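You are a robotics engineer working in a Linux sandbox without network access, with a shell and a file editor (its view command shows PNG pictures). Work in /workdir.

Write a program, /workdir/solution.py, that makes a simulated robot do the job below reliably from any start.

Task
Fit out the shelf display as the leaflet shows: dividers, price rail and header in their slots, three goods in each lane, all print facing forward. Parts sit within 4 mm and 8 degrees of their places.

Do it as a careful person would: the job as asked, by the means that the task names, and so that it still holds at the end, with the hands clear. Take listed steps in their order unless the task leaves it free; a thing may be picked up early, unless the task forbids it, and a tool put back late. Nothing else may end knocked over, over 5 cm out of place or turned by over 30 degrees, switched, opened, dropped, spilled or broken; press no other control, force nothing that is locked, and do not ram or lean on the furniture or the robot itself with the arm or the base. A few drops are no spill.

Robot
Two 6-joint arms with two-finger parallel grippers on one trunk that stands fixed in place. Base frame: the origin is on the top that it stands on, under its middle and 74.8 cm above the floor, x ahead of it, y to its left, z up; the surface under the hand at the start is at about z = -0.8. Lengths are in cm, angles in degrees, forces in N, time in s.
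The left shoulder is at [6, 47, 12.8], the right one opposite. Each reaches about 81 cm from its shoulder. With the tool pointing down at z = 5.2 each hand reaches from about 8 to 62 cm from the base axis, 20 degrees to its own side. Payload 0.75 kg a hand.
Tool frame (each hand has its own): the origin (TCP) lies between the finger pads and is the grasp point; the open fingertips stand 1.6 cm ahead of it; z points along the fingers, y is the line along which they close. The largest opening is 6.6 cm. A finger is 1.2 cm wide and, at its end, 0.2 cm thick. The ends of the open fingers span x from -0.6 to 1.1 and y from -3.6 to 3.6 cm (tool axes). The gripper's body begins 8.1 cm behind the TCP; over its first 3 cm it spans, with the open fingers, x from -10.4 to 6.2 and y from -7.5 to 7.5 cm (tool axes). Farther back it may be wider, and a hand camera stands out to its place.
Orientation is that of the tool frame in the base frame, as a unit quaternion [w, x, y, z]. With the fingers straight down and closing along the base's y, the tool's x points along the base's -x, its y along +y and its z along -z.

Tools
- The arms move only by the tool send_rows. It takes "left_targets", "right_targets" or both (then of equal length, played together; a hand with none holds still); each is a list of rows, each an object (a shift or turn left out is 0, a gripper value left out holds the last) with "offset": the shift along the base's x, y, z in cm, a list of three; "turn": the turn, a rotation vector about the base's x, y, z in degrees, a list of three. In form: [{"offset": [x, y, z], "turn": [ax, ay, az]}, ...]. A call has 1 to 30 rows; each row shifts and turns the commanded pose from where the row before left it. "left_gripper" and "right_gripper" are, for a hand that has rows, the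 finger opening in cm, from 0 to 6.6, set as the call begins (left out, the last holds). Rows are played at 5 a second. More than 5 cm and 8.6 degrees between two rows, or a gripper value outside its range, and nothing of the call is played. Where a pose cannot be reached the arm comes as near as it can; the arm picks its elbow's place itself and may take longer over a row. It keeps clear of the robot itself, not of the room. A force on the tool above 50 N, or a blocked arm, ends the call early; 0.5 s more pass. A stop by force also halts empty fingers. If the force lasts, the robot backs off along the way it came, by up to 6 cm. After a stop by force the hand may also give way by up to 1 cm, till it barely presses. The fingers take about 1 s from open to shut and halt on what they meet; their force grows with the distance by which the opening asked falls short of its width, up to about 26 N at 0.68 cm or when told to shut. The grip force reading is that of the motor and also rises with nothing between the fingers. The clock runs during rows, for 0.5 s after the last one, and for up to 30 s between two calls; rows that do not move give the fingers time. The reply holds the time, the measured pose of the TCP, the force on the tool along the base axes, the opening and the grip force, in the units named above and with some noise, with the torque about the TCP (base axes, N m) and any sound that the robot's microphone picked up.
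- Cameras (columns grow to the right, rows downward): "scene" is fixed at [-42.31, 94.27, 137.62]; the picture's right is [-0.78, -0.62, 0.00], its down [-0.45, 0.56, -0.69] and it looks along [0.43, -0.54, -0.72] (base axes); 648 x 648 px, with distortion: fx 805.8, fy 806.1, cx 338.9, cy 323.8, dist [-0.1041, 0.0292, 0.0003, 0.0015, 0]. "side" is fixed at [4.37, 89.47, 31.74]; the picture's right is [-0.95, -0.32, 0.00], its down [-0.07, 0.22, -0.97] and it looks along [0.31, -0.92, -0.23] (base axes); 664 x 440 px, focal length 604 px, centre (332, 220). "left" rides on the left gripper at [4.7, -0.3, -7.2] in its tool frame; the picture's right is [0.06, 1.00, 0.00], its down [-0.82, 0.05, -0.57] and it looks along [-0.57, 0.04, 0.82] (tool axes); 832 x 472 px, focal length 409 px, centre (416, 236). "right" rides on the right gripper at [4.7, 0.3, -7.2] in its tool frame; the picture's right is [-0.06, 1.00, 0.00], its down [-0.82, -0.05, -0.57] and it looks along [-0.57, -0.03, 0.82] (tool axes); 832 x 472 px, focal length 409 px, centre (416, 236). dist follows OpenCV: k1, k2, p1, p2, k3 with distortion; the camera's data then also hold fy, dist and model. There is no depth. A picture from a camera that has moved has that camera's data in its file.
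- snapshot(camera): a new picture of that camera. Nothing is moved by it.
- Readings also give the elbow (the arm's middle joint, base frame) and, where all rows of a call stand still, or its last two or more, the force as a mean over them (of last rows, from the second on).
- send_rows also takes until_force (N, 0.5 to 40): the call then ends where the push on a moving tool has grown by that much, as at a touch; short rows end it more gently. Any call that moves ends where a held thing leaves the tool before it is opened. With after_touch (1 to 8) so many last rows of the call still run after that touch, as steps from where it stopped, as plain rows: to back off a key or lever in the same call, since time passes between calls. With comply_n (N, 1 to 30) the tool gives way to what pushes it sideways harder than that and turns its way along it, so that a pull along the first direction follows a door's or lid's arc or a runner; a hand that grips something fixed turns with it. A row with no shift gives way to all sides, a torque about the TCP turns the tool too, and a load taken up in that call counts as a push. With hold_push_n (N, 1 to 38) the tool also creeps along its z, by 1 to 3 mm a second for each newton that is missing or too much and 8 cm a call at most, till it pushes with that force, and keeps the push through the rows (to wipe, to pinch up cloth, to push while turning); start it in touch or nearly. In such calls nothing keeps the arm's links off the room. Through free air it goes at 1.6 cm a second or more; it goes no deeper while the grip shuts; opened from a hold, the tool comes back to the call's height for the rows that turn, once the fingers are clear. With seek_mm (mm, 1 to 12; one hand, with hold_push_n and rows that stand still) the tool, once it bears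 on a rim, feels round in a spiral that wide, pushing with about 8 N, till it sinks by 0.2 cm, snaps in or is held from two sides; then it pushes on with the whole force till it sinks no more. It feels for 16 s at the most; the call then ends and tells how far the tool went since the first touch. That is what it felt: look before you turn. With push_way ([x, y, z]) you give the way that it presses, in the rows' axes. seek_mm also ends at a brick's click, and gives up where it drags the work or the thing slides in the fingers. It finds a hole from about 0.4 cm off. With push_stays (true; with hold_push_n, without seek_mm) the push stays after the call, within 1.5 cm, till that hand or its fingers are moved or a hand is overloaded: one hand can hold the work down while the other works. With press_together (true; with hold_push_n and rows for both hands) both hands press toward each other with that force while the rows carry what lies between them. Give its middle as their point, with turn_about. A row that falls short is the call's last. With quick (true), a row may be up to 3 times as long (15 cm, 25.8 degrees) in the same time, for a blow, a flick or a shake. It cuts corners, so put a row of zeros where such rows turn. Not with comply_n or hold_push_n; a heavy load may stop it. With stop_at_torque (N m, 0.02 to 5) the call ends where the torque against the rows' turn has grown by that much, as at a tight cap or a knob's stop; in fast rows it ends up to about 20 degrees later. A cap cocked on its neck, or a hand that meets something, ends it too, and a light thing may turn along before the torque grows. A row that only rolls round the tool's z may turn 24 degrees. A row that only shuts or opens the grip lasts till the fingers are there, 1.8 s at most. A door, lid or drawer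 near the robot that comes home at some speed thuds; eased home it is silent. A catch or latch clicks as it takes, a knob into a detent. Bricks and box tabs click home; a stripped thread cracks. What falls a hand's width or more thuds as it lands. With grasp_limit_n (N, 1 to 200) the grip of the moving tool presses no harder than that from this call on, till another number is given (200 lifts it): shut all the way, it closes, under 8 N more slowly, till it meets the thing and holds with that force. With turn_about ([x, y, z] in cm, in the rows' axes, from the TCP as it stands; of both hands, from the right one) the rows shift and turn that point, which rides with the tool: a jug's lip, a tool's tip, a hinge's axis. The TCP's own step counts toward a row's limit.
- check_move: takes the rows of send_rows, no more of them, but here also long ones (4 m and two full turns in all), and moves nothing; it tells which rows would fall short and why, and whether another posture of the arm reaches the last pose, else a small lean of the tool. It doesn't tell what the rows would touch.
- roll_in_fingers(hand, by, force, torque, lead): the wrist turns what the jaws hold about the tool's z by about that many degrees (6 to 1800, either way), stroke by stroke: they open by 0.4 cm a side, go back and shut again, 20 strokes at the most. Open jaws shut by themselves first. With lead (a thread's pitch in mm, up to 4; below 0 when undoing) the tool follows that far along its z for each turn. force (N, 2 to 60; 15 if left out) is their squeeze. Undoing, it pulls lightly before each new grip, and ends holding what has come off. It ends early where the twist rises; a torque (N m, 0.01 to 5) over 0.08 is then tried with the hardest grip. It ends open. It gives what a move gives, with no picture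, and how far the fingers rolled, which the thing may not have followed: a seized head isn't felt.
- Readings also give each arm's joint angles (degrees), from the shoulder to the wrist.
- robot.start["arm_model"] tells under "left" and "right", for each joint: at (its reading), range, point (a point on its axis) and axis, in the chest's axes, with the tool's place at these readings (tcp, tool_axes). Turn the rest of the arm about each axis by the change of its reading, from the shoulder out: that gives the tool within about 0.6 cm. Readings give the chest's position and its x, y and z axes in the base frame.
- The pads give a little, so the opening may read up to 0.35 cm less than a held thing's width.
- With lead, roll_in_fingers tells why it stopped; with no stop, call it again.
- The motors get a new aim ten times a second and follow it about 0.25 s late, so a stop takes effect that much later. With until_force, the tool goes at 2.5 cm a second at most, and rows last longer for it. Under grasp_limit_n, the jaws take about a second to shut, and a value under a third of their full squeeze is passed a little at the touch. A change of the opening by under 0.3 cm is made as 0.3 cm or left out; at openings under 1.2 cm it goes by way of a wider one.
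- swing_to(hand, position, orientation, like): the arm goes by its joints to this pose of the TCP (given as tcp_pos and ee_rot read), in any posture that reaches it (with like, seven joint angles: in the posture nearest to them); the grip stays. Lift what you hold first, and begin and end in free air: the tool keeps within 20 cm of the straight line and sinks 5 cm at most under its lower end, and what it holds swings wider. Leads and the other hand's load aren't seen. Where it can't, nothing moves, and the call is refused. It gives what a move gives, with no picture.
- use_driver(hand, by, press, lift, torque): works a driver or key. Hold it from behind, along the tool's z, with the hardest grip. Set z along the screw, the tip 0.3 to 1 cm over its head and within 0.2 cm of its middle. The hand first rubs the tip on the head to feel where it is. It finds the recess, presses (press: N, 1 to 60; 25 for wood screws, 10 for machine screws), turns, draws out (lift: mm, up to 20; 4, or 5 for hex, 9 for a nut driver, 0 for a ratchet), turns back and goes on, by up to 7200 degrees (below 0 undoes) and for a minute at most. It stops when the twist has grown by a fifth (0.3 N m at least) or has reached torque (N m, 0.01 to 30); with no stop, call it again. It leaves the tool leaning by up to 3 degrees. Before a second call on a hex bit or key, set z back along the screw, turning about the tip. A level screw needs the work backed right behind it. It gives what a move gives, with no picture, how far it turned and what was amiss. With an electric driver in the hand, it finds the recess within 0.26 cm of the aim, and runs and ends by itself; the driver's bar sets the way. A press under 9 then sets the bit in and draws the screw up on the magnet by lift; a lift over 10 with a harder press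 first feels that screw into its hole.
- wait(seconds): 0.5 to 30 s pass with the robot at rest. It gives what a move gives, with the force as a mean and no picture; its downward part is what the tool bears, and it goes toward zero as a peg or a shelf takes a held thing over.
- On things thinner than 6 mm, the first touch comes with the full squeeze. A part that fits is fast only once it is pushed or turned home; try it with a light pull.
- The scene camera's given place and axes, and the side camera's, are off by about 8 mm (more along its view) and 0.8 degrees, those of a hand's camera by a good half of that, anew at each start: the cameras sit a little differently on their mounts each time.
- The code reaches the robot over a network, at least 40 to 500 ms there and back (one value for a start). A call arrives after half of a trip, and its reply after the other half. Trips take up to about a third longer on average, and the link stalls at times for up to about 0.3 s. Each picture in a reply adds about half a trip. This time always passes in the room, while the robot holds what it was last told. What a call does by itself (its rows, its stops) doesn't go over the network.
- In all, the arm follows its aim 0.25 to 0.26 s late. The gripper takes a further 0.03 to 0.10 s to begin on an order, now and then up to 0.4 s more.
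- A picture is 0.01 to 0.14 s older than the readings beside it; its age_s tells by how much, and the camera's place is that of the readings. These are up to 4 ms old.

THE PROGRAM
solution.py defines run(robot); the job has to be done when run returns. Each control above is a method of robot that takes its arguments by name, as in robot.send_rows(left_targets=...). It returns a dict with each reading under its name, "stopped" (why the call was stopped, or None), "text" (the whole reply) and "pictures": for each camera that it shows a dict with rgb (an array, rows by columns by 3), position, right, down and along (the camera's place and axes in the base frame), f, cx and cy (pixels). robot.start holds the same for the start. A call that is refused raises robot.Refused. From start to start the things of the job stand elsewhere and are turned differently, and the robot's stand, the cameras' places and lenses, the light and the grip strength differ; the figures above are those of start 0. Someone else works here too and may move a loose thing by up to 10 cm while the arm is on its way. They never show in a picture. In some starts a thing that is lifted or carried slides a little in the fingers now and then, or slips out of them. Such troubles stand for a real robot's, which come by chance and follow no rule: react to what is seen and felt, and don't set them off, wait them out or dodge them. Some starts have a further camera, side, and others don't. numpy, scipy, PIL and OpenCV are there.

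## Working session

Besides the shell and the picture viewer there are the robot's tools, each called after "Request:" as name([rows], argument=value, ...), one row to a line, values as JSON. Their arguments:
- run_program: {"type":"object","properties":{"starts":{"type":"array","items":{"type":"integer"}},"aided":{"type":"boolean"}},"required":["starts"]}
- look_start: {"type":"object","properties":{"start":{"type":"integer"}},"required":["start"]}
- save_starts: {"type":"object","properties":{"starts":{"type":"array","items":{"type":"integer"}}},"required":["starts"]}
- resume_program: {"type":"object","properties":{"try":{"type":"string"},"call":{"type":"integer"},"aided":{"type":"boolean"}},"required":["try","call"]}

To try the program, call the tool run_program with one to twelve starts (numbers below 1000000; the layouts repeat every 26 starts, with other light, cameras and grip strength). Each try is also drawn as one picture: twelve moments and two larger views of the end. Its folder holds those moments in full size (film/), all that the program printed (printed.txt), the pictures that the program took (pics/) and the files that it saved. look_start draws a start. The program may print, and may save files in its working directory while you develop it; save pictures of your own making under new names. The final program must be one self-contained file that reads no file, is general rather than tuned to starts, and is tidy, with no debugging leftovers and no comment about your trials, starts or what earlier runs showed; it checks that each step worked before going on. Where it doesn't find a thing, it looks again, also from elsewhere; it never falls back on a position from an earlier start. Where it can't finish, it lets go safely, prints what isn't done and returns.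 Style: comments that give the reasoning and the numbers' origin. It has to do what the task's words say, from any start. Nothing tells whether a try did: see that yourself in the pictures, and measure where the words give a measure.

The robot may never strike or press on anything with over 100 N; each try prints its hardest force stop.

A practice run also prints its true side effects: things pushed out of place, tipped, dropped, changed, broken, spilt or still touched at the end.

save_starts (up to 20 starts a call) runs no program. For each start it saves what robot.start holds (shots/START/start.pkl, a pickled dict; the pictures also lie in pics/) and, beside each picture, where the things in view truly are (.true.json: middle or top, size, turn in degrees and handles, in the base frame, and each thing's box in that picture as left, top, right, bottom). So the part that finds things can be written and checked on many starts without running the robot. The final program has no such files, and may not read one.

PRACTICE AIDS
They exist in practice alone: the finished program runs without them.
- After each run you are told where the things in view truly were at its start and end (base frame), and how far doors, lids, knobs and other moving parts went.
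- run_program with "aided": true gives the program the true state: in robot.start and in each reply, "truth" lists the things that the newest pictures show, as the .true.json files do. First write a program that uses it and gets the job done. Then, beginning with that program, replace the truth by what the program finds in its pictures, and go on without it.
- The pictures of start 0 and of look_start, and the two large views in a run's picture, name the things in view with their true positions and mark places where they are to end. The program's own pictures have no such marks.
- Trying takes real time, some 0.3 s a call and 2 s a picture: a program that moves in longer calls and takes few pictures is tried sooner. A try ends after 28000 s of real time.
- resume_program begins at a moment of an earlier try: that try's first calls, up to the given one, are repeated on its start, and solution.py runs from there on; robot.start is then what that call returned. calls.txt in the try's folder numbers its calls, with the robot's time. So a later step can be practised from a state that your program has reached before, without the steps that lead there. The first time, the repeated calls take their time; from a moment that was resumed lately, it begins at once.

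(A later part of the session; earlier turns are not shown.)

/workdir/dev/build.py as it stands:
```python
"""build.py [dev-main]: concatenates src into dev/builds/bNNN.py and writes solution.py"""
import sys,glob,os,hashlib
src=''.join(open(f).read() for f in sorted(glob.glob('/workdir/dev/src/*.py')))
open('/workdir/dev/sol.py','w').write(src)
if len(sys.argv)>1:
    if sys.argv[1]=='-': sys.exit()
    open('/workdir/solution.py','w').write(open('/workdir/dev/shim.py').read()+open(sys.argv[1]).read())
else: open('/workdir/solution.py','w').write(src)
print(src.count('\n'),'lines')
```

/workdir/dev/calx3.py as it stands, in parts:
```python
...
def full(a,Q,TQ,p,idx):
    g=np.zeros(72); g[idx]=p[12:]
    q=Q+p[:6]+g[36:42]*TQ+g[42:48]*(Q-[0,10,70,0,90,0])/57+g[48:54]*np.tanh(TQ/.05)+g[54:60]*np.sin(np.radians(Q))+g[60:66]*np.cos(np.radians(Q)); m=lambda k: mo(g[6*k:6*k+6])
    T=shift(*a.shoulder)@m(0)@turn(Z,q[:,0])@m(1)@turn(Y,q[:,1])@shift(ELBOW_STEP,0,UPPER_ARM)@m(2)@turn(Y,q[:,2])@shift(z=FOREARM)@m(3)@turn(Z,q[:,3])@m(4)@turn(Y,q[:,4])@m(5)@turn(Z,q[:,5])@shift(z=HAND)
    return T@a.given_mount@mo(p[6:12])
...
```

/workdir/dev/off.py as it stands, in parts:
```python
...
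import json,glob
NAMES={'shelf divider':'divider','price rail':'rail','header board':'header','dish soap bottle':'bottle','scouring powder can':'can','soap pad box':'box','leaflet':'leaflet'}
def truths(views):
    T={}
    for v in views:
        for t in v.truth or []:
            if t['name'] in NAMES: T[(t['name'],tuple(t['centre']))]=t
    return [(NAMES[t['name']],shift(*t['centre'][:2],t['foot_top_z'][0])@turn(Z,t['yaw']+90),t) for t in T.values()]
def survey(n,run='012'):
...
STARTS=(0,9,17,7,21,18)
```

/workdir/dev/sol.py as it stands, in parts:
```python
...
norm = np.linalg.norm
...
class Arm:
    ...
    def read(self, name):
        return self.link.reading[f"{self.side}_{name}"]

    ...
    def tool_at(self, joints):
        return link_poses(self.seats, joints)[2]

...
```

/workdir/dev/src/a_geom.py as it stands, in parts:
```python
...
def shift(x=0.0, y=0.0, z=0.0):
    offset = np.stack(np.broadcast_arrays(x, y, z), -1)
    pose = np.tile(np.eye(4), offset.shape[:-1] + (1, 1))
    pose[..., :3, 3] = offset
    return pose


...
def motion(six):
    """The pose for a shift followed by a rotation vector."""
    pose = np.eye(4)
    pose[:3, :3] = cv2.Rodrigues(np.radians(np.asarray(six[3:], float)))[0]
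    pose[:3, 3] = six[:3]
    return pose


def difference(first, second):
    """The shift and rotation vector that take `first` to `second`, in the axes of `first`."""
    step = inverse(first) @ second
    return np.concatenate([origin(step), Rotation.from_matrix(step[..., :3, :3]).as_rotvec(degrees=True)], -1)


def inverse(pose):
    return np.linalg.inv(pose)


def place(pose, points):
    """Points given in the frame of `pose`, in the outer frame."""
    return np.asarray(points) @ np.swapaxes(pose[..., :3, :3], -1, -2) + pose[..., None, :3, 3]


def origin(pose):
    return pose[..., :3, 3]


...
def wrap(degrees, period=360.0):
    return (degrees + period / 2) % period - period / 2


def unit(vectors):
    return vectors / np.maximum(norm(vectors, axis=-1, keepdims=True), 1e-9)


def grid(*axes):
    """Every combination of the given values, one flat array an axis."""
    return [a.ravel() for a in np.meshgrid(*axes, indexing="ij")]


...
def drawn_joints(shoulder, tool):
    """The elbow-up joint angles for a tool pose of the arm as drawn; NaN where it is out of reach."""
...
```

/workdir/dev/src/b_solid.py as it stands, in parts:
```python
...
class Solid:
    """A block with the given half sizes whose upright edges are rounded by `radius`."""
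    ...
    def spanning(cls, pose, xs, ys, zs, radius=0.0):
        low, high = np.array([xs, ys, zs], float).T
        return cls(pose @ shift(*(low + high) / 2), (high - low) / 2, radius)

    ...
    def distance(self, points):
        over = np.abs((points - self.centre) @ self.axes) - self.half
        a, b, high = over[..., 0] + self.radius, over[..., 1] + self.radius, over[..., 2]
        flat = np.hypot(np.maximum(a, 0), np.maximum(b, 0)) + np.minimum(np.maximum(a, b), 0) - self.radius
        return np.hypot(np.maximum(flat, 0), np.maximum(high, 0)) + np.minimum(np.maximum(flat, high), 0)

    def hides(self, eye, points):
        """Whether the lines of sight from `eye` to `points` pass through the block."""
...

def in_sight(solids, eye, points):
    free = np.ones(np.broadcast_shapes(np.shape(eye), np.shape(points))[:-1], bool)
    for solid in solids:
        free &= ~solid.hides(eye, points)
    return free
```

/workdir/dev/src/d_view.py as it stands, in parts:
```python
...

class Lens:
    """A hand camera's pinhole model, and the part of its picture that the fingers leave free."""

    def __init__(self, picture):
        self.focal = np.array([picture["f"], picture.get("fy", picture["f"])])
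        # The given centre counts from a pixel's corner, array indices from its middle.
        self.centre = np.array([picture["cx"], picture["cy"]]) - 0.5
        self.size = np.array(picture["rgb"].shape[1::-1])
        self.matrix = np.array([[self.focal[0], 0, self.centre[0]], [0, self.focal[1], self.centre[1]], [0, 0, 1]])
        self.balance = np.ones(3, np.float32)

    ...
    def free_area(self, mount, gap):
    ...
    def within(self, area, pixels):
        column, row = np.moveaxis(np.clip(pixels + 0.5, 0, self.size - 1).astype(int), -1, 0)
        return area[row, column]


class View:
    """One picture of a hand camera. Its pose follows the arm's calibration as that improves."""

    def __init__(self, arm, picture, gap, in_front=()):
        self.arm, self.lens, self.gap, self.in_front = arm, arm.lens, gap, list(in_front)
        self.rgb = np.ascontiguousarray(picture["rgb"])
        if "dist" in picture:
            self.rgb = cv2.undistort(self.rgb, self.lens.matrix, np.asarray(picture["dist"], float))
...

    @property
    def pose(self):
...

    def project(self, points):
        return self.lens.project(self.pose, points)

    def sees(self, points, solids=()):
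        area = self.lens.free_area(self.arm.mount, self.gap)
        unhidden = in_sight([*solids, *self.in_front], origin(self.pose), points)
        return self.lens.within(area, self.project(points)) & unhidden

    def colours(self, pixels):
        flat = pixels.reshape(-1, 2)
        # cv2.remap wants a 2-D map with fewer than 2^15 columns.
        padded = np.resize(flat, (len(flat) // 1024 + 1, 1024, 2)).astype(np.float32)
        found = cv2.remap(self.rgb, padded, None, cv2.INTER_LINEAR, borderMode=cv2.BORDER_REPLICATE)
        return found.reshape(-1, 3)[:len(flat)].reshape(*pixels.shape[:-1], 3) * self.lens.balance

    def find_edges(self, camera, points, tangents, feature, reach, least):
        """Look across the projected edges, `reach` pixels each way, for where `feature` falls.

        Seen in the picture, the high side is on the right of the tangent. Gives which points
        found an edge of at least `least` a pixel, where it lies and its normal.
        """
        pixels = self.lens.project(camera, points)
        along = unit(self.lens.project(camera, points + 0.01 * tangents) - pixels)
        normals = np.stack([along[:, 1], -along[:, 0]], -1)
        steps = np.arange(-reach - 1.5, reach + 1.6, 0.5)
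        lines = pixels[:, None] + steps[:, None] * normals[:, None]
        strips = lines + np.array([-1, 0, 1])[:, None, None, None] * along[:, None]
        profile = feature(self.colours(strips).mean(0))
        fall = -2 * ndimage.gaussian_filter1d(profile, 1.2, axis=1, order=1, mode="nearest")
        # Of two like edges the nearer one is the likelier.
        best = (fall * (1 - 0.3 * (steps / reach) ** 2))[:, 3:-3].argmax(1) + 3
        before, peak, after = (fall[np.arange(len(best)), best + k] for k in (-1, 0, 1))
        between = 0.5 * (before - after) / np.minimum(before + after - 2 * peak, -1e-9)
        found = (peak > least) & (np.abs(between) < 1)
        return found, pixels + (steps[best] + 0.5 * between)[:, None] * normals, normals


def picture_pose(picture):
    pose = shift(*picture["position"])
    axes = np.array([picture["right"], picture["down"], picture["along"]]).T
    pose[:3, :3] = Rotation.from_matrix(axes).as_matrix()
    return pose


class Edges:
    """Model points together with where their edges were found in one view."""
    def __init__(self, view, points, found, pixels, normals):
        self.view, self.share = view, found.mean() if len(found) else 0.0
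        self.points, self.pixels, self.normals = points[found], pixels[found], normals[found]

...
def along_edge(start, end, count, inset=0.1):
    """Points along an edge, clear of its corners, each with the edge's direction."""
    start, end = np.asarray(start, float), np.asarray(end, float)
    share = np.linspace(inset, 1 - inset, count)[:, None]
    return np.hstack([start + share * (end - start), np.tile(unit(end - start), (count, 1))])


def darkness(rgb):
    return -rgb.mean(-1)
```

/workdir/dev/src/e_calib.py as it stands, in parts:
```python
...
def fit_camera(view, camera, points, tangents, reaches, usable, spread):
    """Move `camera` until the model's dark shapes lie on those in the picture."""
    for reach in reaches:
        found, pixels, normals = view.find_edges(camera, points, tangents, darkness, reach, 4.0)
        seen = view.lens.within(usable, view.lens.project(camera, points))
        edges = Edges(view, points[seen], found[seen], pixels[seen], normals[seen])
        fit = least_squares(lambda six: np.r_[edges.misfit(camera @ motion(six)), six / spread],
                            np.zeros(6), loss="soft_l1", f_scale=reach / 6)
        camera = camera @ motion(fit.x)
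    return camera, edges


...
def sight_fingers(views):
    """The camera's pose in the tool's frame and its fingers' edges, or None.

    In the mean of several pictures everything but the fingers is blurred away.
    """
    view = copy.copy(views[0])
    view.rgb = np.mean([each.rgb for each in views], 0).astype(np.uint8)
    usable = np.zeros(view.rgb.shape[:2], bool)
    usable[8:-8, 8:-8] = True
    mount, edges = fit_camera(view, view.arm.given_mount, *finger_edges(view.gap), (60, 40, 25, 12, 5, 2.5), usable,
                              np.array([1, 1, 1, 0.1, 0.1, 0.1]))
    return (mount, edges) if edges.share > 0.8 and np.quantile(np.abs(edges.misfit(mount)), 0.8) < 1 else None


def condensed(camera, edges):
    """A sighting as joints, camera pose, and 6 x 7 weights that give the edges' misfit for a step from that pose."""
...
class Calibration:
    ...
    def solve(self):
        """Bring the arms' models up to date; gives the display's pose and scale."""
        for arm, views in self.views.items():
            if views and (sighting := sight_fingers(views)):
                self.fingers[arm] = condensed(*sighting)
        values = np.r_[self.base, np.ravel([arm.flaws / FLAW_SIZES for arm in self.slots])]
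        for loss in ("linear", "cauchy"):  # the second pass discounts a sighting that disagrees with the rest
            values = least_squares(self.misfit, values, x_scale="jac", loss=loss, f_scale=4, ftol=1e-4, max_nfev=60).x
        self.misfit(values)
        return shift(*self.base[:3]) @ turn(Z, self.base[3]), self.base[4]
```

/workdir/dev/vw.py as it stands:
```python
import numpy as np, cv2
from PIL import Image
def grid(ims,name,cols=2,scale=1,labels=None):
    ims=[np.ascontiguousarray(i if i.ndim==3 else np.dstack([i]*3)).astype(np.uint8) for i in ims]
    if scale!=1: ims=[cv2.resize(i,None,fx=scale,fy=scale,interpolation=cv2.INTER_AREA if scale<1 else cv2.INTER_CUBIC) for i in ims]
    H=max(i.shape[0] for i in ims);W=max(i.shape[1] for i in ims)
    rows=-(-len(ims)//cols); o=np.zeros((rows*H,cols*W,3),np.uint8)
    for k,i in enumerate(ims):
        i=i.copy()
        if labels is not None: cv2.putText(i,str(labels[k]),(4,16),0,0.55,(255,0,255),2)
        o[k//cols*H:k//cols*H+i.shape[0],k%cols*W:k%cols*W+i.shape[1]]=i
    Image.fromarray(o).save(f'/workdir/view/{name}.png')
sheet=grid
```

View /workdir/view/a.png

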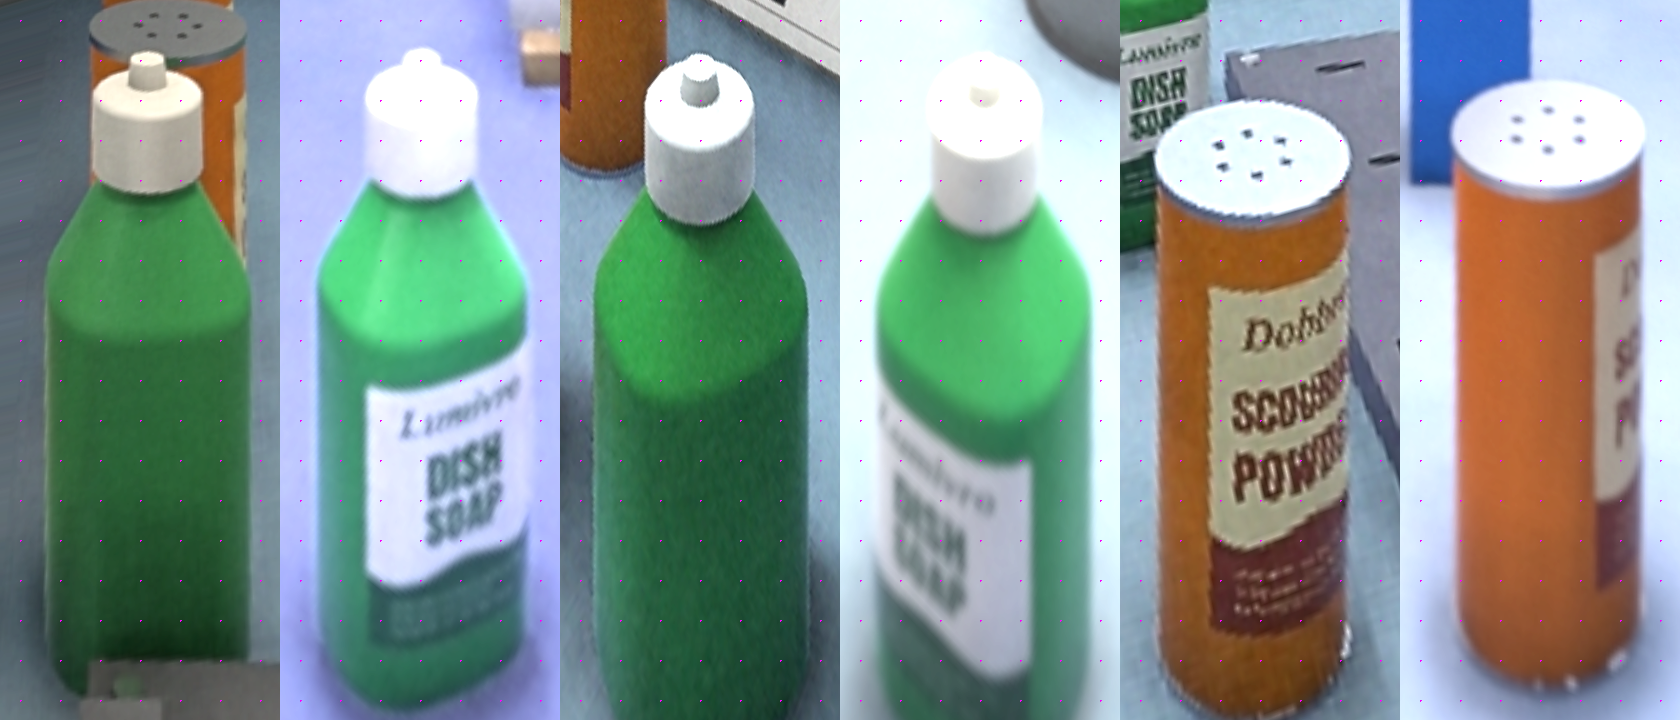

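```bash
cd /workdir/dev && python - <<'EOF'
p='src/d_view.py'; s=open(p).read()
old=s[s.index("class View:"):s.index("def picture_pose")]
s=s.replace(old,'''class View:
    """One picture of a hand camera. Its pose follows the arm's calibration as that improves."""

    def __init__(self, arm, picture, gap, in_front):
        self.arm, self.lens, self.gap, self.in_front = arm, arm.lens, gap, in_front
        self.rgb = np.ascontiguousarray(picture["rgb"])
        if "dist" in picture:
            self.rgb = cv2.undistort(self.rgb, self.lens.matrix, np.asarray(picture["dist"], float))
        self.joints = drawn_joints(arm.shoulder, picture_pose(picture) @ inverse(arm.given_mount))

    @property
    def pose(self):
        return self.arm.tool_at(self.joints) @ self.arm.mount

    @cached_property
    def area(self):
        return self.lens.free_area(self.arm.mount, self.gap)

    def project(self, points):
        return self.lens.project(self.pose, points)

    def sees(self, points, solids=()):
        seen = self.lens.within(self.area, self.project(points))
        seen[seen] = in_sight([*solids, *self.in_front], origin(self.pose), points[seen])
        return seen

    def colours(self, pixels):
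        flat = pixels.reshape(-1, 2)
        # cv2.remap wants a 2-D map with fewer than 2^15 columns.
        padded = np.resize(flat, (len(flat) // 1024 + 1, 1024, 2)).astype(np.float32)
        found = cv2.remap(self.rgb, padded, None, cv2.INTER_LINEAR, borderMode=cv2.BORDER_REPLICATE)
        return found.reshape(-1, 3)[:len(flat)].reshape(*pixels.shape[:-1], 3) * self.lens.balance

    def finger_colour(self):
        x, side, z = grid([0.2, 0.5, 0.8], [-1, 1], [0.8, 1.0, 1.2])
        return self.colours(self.lens.project(self.arm.mount, np.c_[x, side * self.gap / 2, z])).mean(0)

    def tinted(self, tint):
        """For each pixel of the picture at half size, how much it has the tint."""
        small = cv2.resize(self.rgb, None, fx=0.5, fy=0.5, interpolation=cv2.INTER_AREA)
        like = likeness(small * self.lens.balance, tint)
        if tint == WHITE:  # white is told from grey by outshining what lies around it
            light = small.min(2)
            like *= np.clip((light / (cv2.medianBlur(light, 121) + 1.0) - 1.1) / 0.35, 0, 1)
        return like

    def find_edges(self, camera, points, tangents, reach, strength):
        """Look across the projected edges, `reach` pixels each way, for where `strength` peaks.

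        Seen in the picture, an edge's inner side is on the right of its tangent. Gives which
        points found an edge, where it lies and its normal.
        """
        pixels = self.lens.project(camera, points)
        along = unit(self.lens.project(camera, points + 0.01 * tangents) - pixels)
        normals = np.stack([along[:, 1], -along[:, 0]], -1)
        steps = np.arange(-reach - 2.5, reach + 2.6, 0.5)
        lines = pixels[:, None] + steps[:, None] * normals[:, None]
        strips = lines + np.array([-1, 0, 1])[:, None, None, None] * along[:, None]
        merit = strength(self.colours(strips).mean(0))
        # Of two like edges the nearer one is the likelier.
        best = (merit * (1 - 0.4 * (steps / reach) ** 2))[:, 5:-5].argmax(1) + 5
        before, peak, after = (merit[np.arange(len(best)), best + k] for k in (-1, 0, 1))
        between = 0.5 * (before - after) / np.minimum(before + after - 2 * peak, -1e-9)
        found = (peak > 1) & (np.abs(between) < 1)
        return found, pixels + (steps[best] + 0.5 * between)[:, None] * normals, normals


''')
old=s[s.index("def darkness"):]
s=s.replace(old,'''def slope(profiles):
    """The change a pixel along profiles that are sampled every half pixel."""
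    return 2 * ndimage.gaussian_filter1d(profiles, 1.3, axis=1, order=1, mode="nearest")


def dark_inside(profiles):
    """Edge strength, in units of what grain alone can give, of a step from dark to light."""
    return slope(profiles.mean(-1)) / 4


def likeness(rgb, tint):
    hue, saturation, value = np.moveaxis(cv2.cvtColor(rgb.astype(np.float32), cv2.COLOR_RGB2HSV), -1, 0)
    if tint == WHITE:
        return np.clip((0.36 - saturation) / 0.16, 0, 1)
    middle, spread, least = tint
    shares = (saturation - least) / 0.14 + 0.5, (spread - np.abs(wrap(hue - middle))) / 6 + 0.5, value / 15 - 1
    return np.clip(shares, 0, 1).prod(0)
''')
s=s.replace('''

class Lens:''','''
# Tints as hue, its spread and the least saturation. They hold once the colour cast is taken
# out, for which the grey fingers serve; the table then stays under a saturation of 0.25.
BLUE, GREEN, ORANGE, YELLOW, RED = (208, 28, 0.36), (132, 36, 0.3), (22, 14, 0.42), (49, 11, 0.42), (0, 24, 0.36)
WHITE = ()


class Lens:''')
open(p,'w').write(s)
p='src/e_calib.py'; s=open(p).read()
s=s.replace("tangents, darkness, reach, 4.0)","tangents, reach, dark_inside)")
s=s.replace('''                self.fingers[arm] = condensed(*sighting)
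''','''                self.fingers[arm] = condensed(*sighting)
''').replace('''        self.misfit(values)
''','''        self.misfit(values)
        for arm in self.fingers:
            grey = np.median([unit(view.finger_colour()) for view in self.views[arm]], 0)
            arm.lens.balance *= grey.mean() / grey
''')
open(p,'w').write(s)
p='src/b_solid.py'; s=open(p).read()
old=s[s.index("def in_sight"):]
s=s.replace(old,'''def in_sight(solids, eye, points):
    free = np.ones(np.broadcast_shapes(eye.shape, points.shape)[:-1], bool)
    ends = np.vstack([eye.reshape(-1, 3), points])
    low, high = ends.min(0), ends.max(0)
    for solid in solids:
        if (solid.centre + solid.extent > low).all() and (solid.centre - solid.extent < high).all():
            free &= ~solid.hides(eye, points)
    return free
''')
open(p,'w').write(s)
EOF
cat > src/f_things.py <<'EOF'


# ---------------------------------------------------------------------------
# The parts: their shapes, and how their poses are read from pictures. A part's
# frame lies in the middle of its foot, z up, the print facing -x.
# ---------------------------------------------------------------------------


def oval(half_x, half_y, power=2.0):
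    angles = np.radians(np.arange(0, 360, 10))
    rays = np.c_[np.cos(angles), np.sin(angles)]
    return rays / norm(rays / [half_x, half_y], power, axis=1, keepdims=True)


def oblong(half_x, half_y):
    return np.array([(1, -1), (1, 1), (-1, 1), (-1, -1)]) * [half_x, half_y]


class Shape:
    """A skin stretched over level outlines, as samples of its faces and of its edges.

    `cover` tells, for points of the skin, what share of it around there has the tint.
    """

    def __init__(self, tint, levels, cover):
        self.tint = tint
        rings = np.array([np.c_[outline, np.full(len(outline), z)] for z, outline in levels])
        count, corners = rings.shape[1], rings.reshape(-1, 3)
        faces = [[k * count + n for k, n in ((low, a), (low, (a + 1) % count), (low + 1, (a + 1) % count), (low + 1, a))]
                 for low in range(len(rings) - 1) for a in range(count)]
        faces += [list(range(count))[::-1], list(range(len(corners) - count, len(corners)))]
        beside, triangles = {}, []
        for face in faces:
            middle, sides = corners[face].mean(0), list(zip(face, np.roll(face, -1)))
            normal = unit(np.cross(*(corners[face[:2]] - middle)))
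            beside.update({side: np.r_[normal, cover(*middle)] for side in sides})
            triangles += [(middle, corners[a], corners[b]) for a, b in sides]
        # Each edge is listed once for either face: point, tangent, own face and other face.
        rows = []
        for (a, b), own in beside.items():
            samples = int(norm(corners[b] - corners[a]) / 0.45) + 1
            rows += [np.r_[row, own, beside[b, a]] for row in along_edge(corners[b], corners[a], samples, 0.5 / samples)]
        self.edges = np.array(rows)
        random, triangles = np.random.default_rng(0), np.array(triangles)
        areas = np.cross(triangles[:, 1] - triangles[:, 0], triangles[:, 2] - triangles[:, 0])
        total = np.cumsum(norm(areas, axis=1))
        picks = random.permutation(np.searchsorted(total, np.linspace(0, total[-1], 600)))
        self.points = np.einsum("nk,nkd->nd", random.dirichlet([1, 1, 1], len(picks)), triangles[picks])
        self.normals, self.cover = unit(areas[picks]), np.array([cover(*point) for point in self.points])

    def outline(self, eye):
        """The edges that show from `eye`: points, tangents, and whether their inner side has the tint."""
        points, tangents, own, other = np.split(self.edges, [3, 6, 10], 1)
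        sight = unit(eye - points)
        facing, beyond = (own[:, :3] * sight).sum(1), (other[:, :3] * sight).sum(1)
        shows = (facing > 0) & (beyond <= 0)
        # Besides the silhouette there are the rim of the top and the border of a label.
        shows |= (facing > 0.15) & (beyond > 0.15) & (own[:, Z] > 0.9) & (other[:, Z] < 0.1)
        shows |= (facing > 0.25) & (beyond > 0.25) & (own[:, 3] > 0.9) & (other[:, 3] < 0.3)
        return points[shows], tangents[shows], own[shows, 3] > 0.4


def box_cover(x, y, z):
    if x < -2.29:  # the front: a white wave under large white letters
        return 0.0 if z < 3.1 else 0.5 if z < 7.8 else 0.8
    return 0.1 if x > 2.29 and 1.2 < z < 3.7 and abs(y) < 2 else 1.0  # the back has a bar code


def can_cover(x, y, z):
    return 0.0 if not 0 < z < 11.75 else 0.2 if 4.0 < z < 10.8 and x < -1.2 else 1.0


def bottle_cover(x, y, z):
    return 0.0 if z > 11.25 else 0.15 if 3.7 < z < 8.1 and abs(y) < -1.19 * x else 1.0


class Kind:
    """What is the same for all parts of one sort, at scale 1."""

    def __init__(self, name, shape, blocks):
        self.name, self.shape = name, shape
        self.blocks = np.array(blocks, float)  # each: z range, half sizes in x and y, rounding
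        self.height = self.blocks[:, 1].max()


def panel(name, tint, length, height, tab_length):
    outline = oblong(0.15, length / 2)
    shape = Shape(tint, [(0, outline), (height, outline)], lambda x, y, z: 1.0)
    return Kind(name, shape, [(-tab_length, height, 0.15, length / 2, 0)])


DIVIDER = panel("divider", WHITE, 15.4, 5.0, 1.1)
RAIL = panel("price rail", YELLOW, 20.4, 2.8, 1.1)
HEADER = panel("header", RED, 20.4, 17.0, 3.0)
BOX = Kind("box", Shape(BLUE, [(z, oblong(2.3, 2.6)) for z in (0, 10)], box_cover), [(0, 10, 2.3, 2.6, 0)])
CAN = Kind("can", Shape(ORANGE, [(z, oval(2.38, 2.38)) for z in (0, 4.0, 10.8, 11.75, 12)], can_cover),
           [(0, 12, 2.4, 2.4, 2.4)])
BOTTLE = Kind("bottle", Shape(GREEN, [(z, oval(2.3, 2.5, 3)) for z in (0.1, 3.7, 8.1, 8.8)]
                              + [(z, oval(1.3, 1.3)) for z in (11.25, 13.3)], bottle_cover),
              [(0, 9.2, 2.3, 2.5, 1.5), (9.2, 10.8, 1.9, 2.0, 1.6), (10.8, 14.2, 1.3, 1.3, 1.3)])

# How far a pose may be from where it is thought to be: shifts in cm, then turns in degrees.
STANDING = np.array([1.5, 1.5, 0.15, 0.05, 0.05, 15])
LOOSE = np.array([1, 1, 1, 8, 8, 8.0])


class Thing:
    def __init__(self, kind, pose, scale):
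        self.kind, self.pose, self.scale = kind, pose, scale

    def solids(self, pose=None):
        pose = self.pose if pose is None else pose
        return [Solid.spanning(pose, (-a, a), (-b, b), (low, high), rounding)
                for low, high, a, b, rounding in self.kind.blocks * self.scale]

    def balls(self, pose):
        return np.vstack([solid.balls() for solid in self.solids(pose)])

    def points(self, count=40, pose=None):
        return place(self.pose if pose is None else pose, self.kind.shape.points[:count] * self.scale)

    def matcher(self, views, screens=(), count=150):
        """A function that tells, for poses near the present one, how well the views' colours bear them out."""
        shape = self.kind.shape
        cover = shape.cover[:count].clip(0.1, 0.9)
        # Log odds against a background that has the tint in one pixel of ten; 1 at the most.
        plain, tinted = np.log([(1 - cover) / 0.9, cover / 0.1]) / np.log(9)
        middle, evidence = self.points().mean(0), []
        for view in views:
            # What is hidden is judged once, on a coarse net of rays that end at the thing's distance.
            rows, columns = np.mgrid[4:view.lens.size[1]:8, 4:view.lens.size[0]:8]
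            rays = unit(np.dstack([(np.dstack([columns, rows]) - view.lens.centre) / view.lens.focal, np.ones(rows.shape)]))
            ends = place(view.pose, rays.reshape(-1, 3) * norm(middle - origin(view.pose)))
            like = view.tinted(shape.tint)
            clear = cv2.resize(np.float32(view.sees(ends, screens).reshape(rows.shape)), like.shape[::-1])
            evidence.append((view.lens, view.pose, like, clear * view.area[::2, ::2]))

        def match(poses):
            points, normals = self.points(count, poses), shape.normals[:count] @ np.swapaxes(poses[..., :3, :3], -1, -2)
            score, weight = 0, 0.02 * count
            for lens, camera, like, clear in evidence:
                column, row = np.moveaxis(np.clip(lens.project(camera, points) + 0.5, 0, lens.size - 1).astype(int) // 2, -1, 0)
                shown = clear[row, column] * np.maximum((unit(origin(camera) - points) * normals).sum(-1), 0)
                score += (shown * (plain + (tinted - plain) * like[row, column])).sum(-1)
                weight += shown.sum(-1)
            return score / weight

        return match

    def edges_in(self, view, screens, reach):
        camera = inverse(self.pose) @ view.pose
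        points, tangents, tinted = self.kind.shape.outline(origin(camera) / self.scale)
        seen = view.sees(place(self.pose, points * self.scale), screens)
        points, tangents, tinted = points[seen] * self.scale, tangents[seen], tinted[seen, None]
        if len(points) < 8:
            return None
        tint = self.kind.shape.tint

        def strength(profiles):
            light = profiles.min(-1) + 1
            like = np.where(tinted & (tint != WHITE), likeness(profiles, tint),
                            likeness(profiles, WHITE) * light / light.max(1, keepdims=True))
            return norm(slope(profiles), axis=-1) / 2.5 * np.roll(like, 3, 1) * (1 - 0.6 * np.roll(like, -3, 1))

        pixels = reach * view.lens.focal[0] / norm(points - origin(camera), axis=1).mean()
        return Edges(view, points, *view.find_edges(camera, points, tangents, max(round(pixels), 2), strength))

    def fit(self, views, spread, screens=(), reaches=(0.7, 0.4, 0.25, 0.15)):
        """Move the thing's edges onto those in the views. Gives the share of them that were found there."""
        prior, step, agreement = self.pose, np.zeros(6), 0.0
        for reach in reaches:
            found = [edges for view in views if (edges := self.edges_in(view, screens, reach))]
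            if not found:
                break
            cameras = [inverse(prior) @ edges.view.pose for edges in found]
            depths = np.concatenate([norm(edges.points - origin(camera), axis=1) / edges.view.lens.focal[0]
                                     for edges, camera in zip(found, cameras)])

            def misfit(six):
                back = inverse(motion(six))
                return depths * np.concatenate([edges.misfit(back @ camera) for edges, camera in zip(found, cameras)])

            for _ in range(4):  # Gauss-Newton steps, with less weight on stray edges
                off = misfit(step)
                slopes = np.array([misfit(step + nudge) - off for nudge in 1e-3 * np.eye(6)]) / 1e-3
                weighted = slopes / (1 + (4 * off / reach) ** 2) / 0.12**2
                certainty = weighted @ slopes.T + np.diag(spread**-2)
                step -= np.linalg.solve(certainty, weighted @ off + step * spread**-2)
            self.pose, self.doubt = prior @ motion(step), np.sqrt(np.diag(np.linalg.inv(certainty)))
            agreement = (np.abs(misfit(step)) < 0.13).sum() / sum(edges.sought for edges in found)
        return agreement


def climb(score, pose, spread, random, rounds=6, count=150):
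    """A pose near the given one with a high score, by ever narrower random trials."""
    mean, spread = np.zeros(6), np.asarray(spread, float)
    for _ in range(rounds):
        steps = mean + spread * random.normal(size=(count, 6)) * (np.arange(count) > 0)[:, None]
        trials = shift(*steps[:, :3].T)
        trials[:, :3, :3] = Rotation.from_rotvec(steps[:, 3:], degrees=True).as_matrix()
        best = steps[np.argsort(-score(pose @ trials))[:count // 10]]
        mean, spread = best[0], 0.7 * best.std(0) + 0.25 * spread
    return pose @ motion(mean)
EOF
sed -i 's/self.view, self.share = view, found.mean() if len(found) else 0.0/self.view, self.sought = view, len(points)/' src/d_view.py
sed -i 's/if edges.share > 0.8 and/if len(edges.points) > 0.8 * edges.sought and/' src/e_calib.py
cat >> off.py <<'EOF'
KINDS={'divider':DIVIDER,'rail':RAIL,'header':HEADER,'box':BOX,'can':CAN,'bottle':BOTTLE}
def overlay(v,things,screens=(),crop=True,z=2,reach=.3):
    im=cv2.resize(np.clip(v.rgb*1.2,0,255).astype(np.uint8),None,fx=z,fy=z); allp=[]
    P=lambda q:tuple(((q+.5)*z-.5).round().astype(int).tolist())
    for t in things:
        e=t.edges_in(v,screens,reach)
        pts=place(t.pose,t.kind.shape.outline(origin(inverse(t.pose)@v.pose)/t.scale)[0]*t.scale); pts=v.project(pts[v.sees(pts,screens)]); allp+=list(pts)
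        for q in (e.pixels if e else []): cv2.circle(im,P(q),2,(255,0,255),-1)
        for q in pts: cv2.circle(im,P(q),1,(0,255,255),-1)
    if crop and allp:
        lo=np.maximum(np.min(allp,0)-15,0).astype(int)*z; hi=(np.max(allp,0)+15).astype(int)*z; im=im[lo[1]:hi[1],lo[0]:hi[0]]
        f=min(1,480/max(im.shape)); im=cv2.resize(im,None,fx=f,fy=f,interpolation=cv2.INTER_AREA)
    return im
EOF
python build.py -; rm ../runs/012*/survey2.pkl; cat > tfit.py <<'EOF'
from off import *
rng=np.random.default_rng(0); ims=[]
for n in STARTS:
    D,s,views=survey(n); T=[(k,P,t) for k,P,t in truths(views) if k!='leaflet']
    things=[Thing(KINDS[k],P@shift(z=-KINDS[k].blocks[0,0]*s),s) for k,P,t in T]; o=''
    for t in things:
        scr=[x for u in things if u is not t for x in u.solids()]
        V=sorted(views,key=lambda v:-v.sees(t.points(),scr).mean()/norm(origin(v.pose)-origin(t.pose))**.5)[:4]
        P=t.pose; t.pose=P@motion(rng.normal(size=6)*[.25,.25,0,0,0,4 if t.kind.height>9 and t.kind is not HEADER else 1])
        t0=time.time(); a=t.fit(V,STANDING if t.kind in(BOX,CAN,BOTTLE) else np.array([1,1,.3,.05,2,5]),scr); d=difference(P,t.pose); w=origin(t.pose)-origin(P)
        o+=f'{t.kind.name[:3]} {a:.2f} {w[0]*10:.0f},{w[1]*10:.0f},{w[2]*10:.0f} {d[5]:.1f}±{t.doubt[5]:.1f}|'
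        if n==9 and things.index(t) in(1,4,5,6,9,12): ims+=[overlay(v,[t],scr) for v in V[:2]]
    print(n,o,round(time.time()-t0,2))
sheet(ims,'a',4)
EOF
python tfit.py | grep -v solve
```

```text
0 div 0.93 -6,4,1 1.1±0.1|div 0.96 -6,5,1 1.0±0.1|div 0.32 -0,-8,10 -0.4±0.2|div 0.98 -4,5,0 1.0±0.1|pri 0.79 -0,4,-0 0.9±0.1|hea 0.88 -4,6,0 1.0±0.1|bot 0.58 -2,4,1 -1.3±2.0|bot 0.58 -1,3,0 5.8±0.6|bot 0.60 -2,5,1 5.6±0.8|can 0.55 -1,5,1 -2.9±0.6|can 0.35 -1,4,1 -8.0±6.0|can 0.48 -3,4,1 9.9±7.3|box 0.75 -1,3,-0 0.8±0.4|box 0.93 -4,4,0 -0.5±0.3|box 0.82 -0,6,0 0.9±0.3| 0.03
9 div 0.71 -5,3,-1 0.9±0.1|div 0.84 -4,-1,-1 0.9±0.1|div 0.90 -3,-8,-1 0.9±0.1|div 0.96 -3,1,-2 0.8±0.1|pri 0.70 2,2,-2 0.8±0.1|hea 0.82 -3,2,-2 1.2±0.1|bot 0.43 3,2,-1 7.8±0.7|bot 0.55 3,3,-1 5.9±0.8|bot 0.50 1,-1,0 -6.7±0.7|can 0.54 3,-1,-1 -1.7±0.7|can 0.44 3,3,-1 2.8±1.2|can 0.54 5,2,-2 -1.6±0.6|box 0.90 2,0,-2 0.6±0.3|box 0.77 2,1,-2 0.4±0.3|box 0.88 2,3,-2 0.6±0.3| 0.03
17 div 0.91 1,-2,-1 -0.0±0.1|div 0.92 1,-3,-1 -0.0±0.1|div 0.81 1,-1,-1 -0.2±0.1|div 0.93 1,-2,-0 -0.0±0.1|pri 0.97 2,-2,-1 -0.0±0.1|hea 0.90 2,-3,-1 0.1±0.1|bot 0.54 1,-2,0 0.1±1.3|bot 0.67 0,-2,1 -0.1±1.5|bot 0.59 1,-2,1 3.3±1.4|can 0.51 1,-2,0 -2.5±1.0|can 0.63 1,-2,1 -2.2±0.9|can 0.67 1,-2,0 3.2±0.7|box 0.81 1,-2,-0 0.2±0.3|box 0.82 2,-2,-0 0.1±0.3|box 0.88 1,-3,-0 -0.4±0.3| 0.03
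7 div 0.40 -2,11,7 0.2±0.1|div 0.96 6,-2,-2 0.1±0.1|div 0.74 5,1,-2 0.1±0.1|div 0.95 6,-2,0 0.1±0.1|pri 0.85 6,-2,-0 0.1±0.1|hea 0.80 7,-2,-1 0.1±0.1|bot 0.55 4,-3,1 -6.4±0.7|bot 0.54 5,-3,1 -1.8±1.5|bot 0.57 5,-3,1 -10.2±1.6|can 0.72 5,-4,-1 -3.8±0.6|can 0.47 5,-3,-0 4.6±1.3|can 0.58 4,-4,-0 -6.2±1.1|box 0.70 4,-3,-0 0.4±0.3|box 0.31 -3,-6,-1 -0.9±0.8|box 0.71 4,-3,-0 -0.4±0.4| 0.03
21 div 0.93 -1,-2,2 0.1±0.1|div 0.90 -1,-2,2 0.1±0.1|div 0.89 -2,-2,2 0.1±0.1|div 0.79 -2,-2,2 0.1±0.1|pri 0.87 -1,-4,3 0.2±0.1|hea 0.80 -1,-4,1 0.3±0.1|bot 0.53 -6,0,3 -7.9±0.7|bot 0.55 -3,-1,2 5.4±0.9|bot 0.55 -3,-2,4 8.5±1.8|can 0.58 -1,-1,2 2.2±0.8|can 0.48 -4,-1,3 -22.5±1.7|can 0.48 -4,-1,2 -0.5±1.1|box 0.86 -3,-0,2 0.6±0.4|box 0.85 -4,-1,2 -0.6±0.3|box 0.80 -5,-1,2 -0.7±0.4| 0.02
18 div 0.96 -4,-0,-1 0.2±0.1|div 0.99 -3,0,-1 0.2±0.1|div 0.99 -3,-1,-1 0.2±0.1|div 0.98 -3,-1,-1 0.3±0.1|pri 0.98 -2,-1,-1 0.3±0.1|hea 0.99 -3,0,-1 0.1±0.1|bot 0.55 -2,-1,1 -3.7±1.5|bot 0.64 -2,-1,-2 1.1±1.1|bot 0.59 -3,-2,-0 4.9±0.7|can 0.55 -2,-1,-1 3.3±0.6|can 0.57 -2,-1,-0 2.2±0.7|can 0.78 -3,-2,-1 11.6±1.5|box 0.79 -4,-1,-2 -0.2±0.4|box 0.98 -2,-2,-1 -0.2±0.3|box 0.91 -2,-2,-1 -0.1±0.3| 0.03
```

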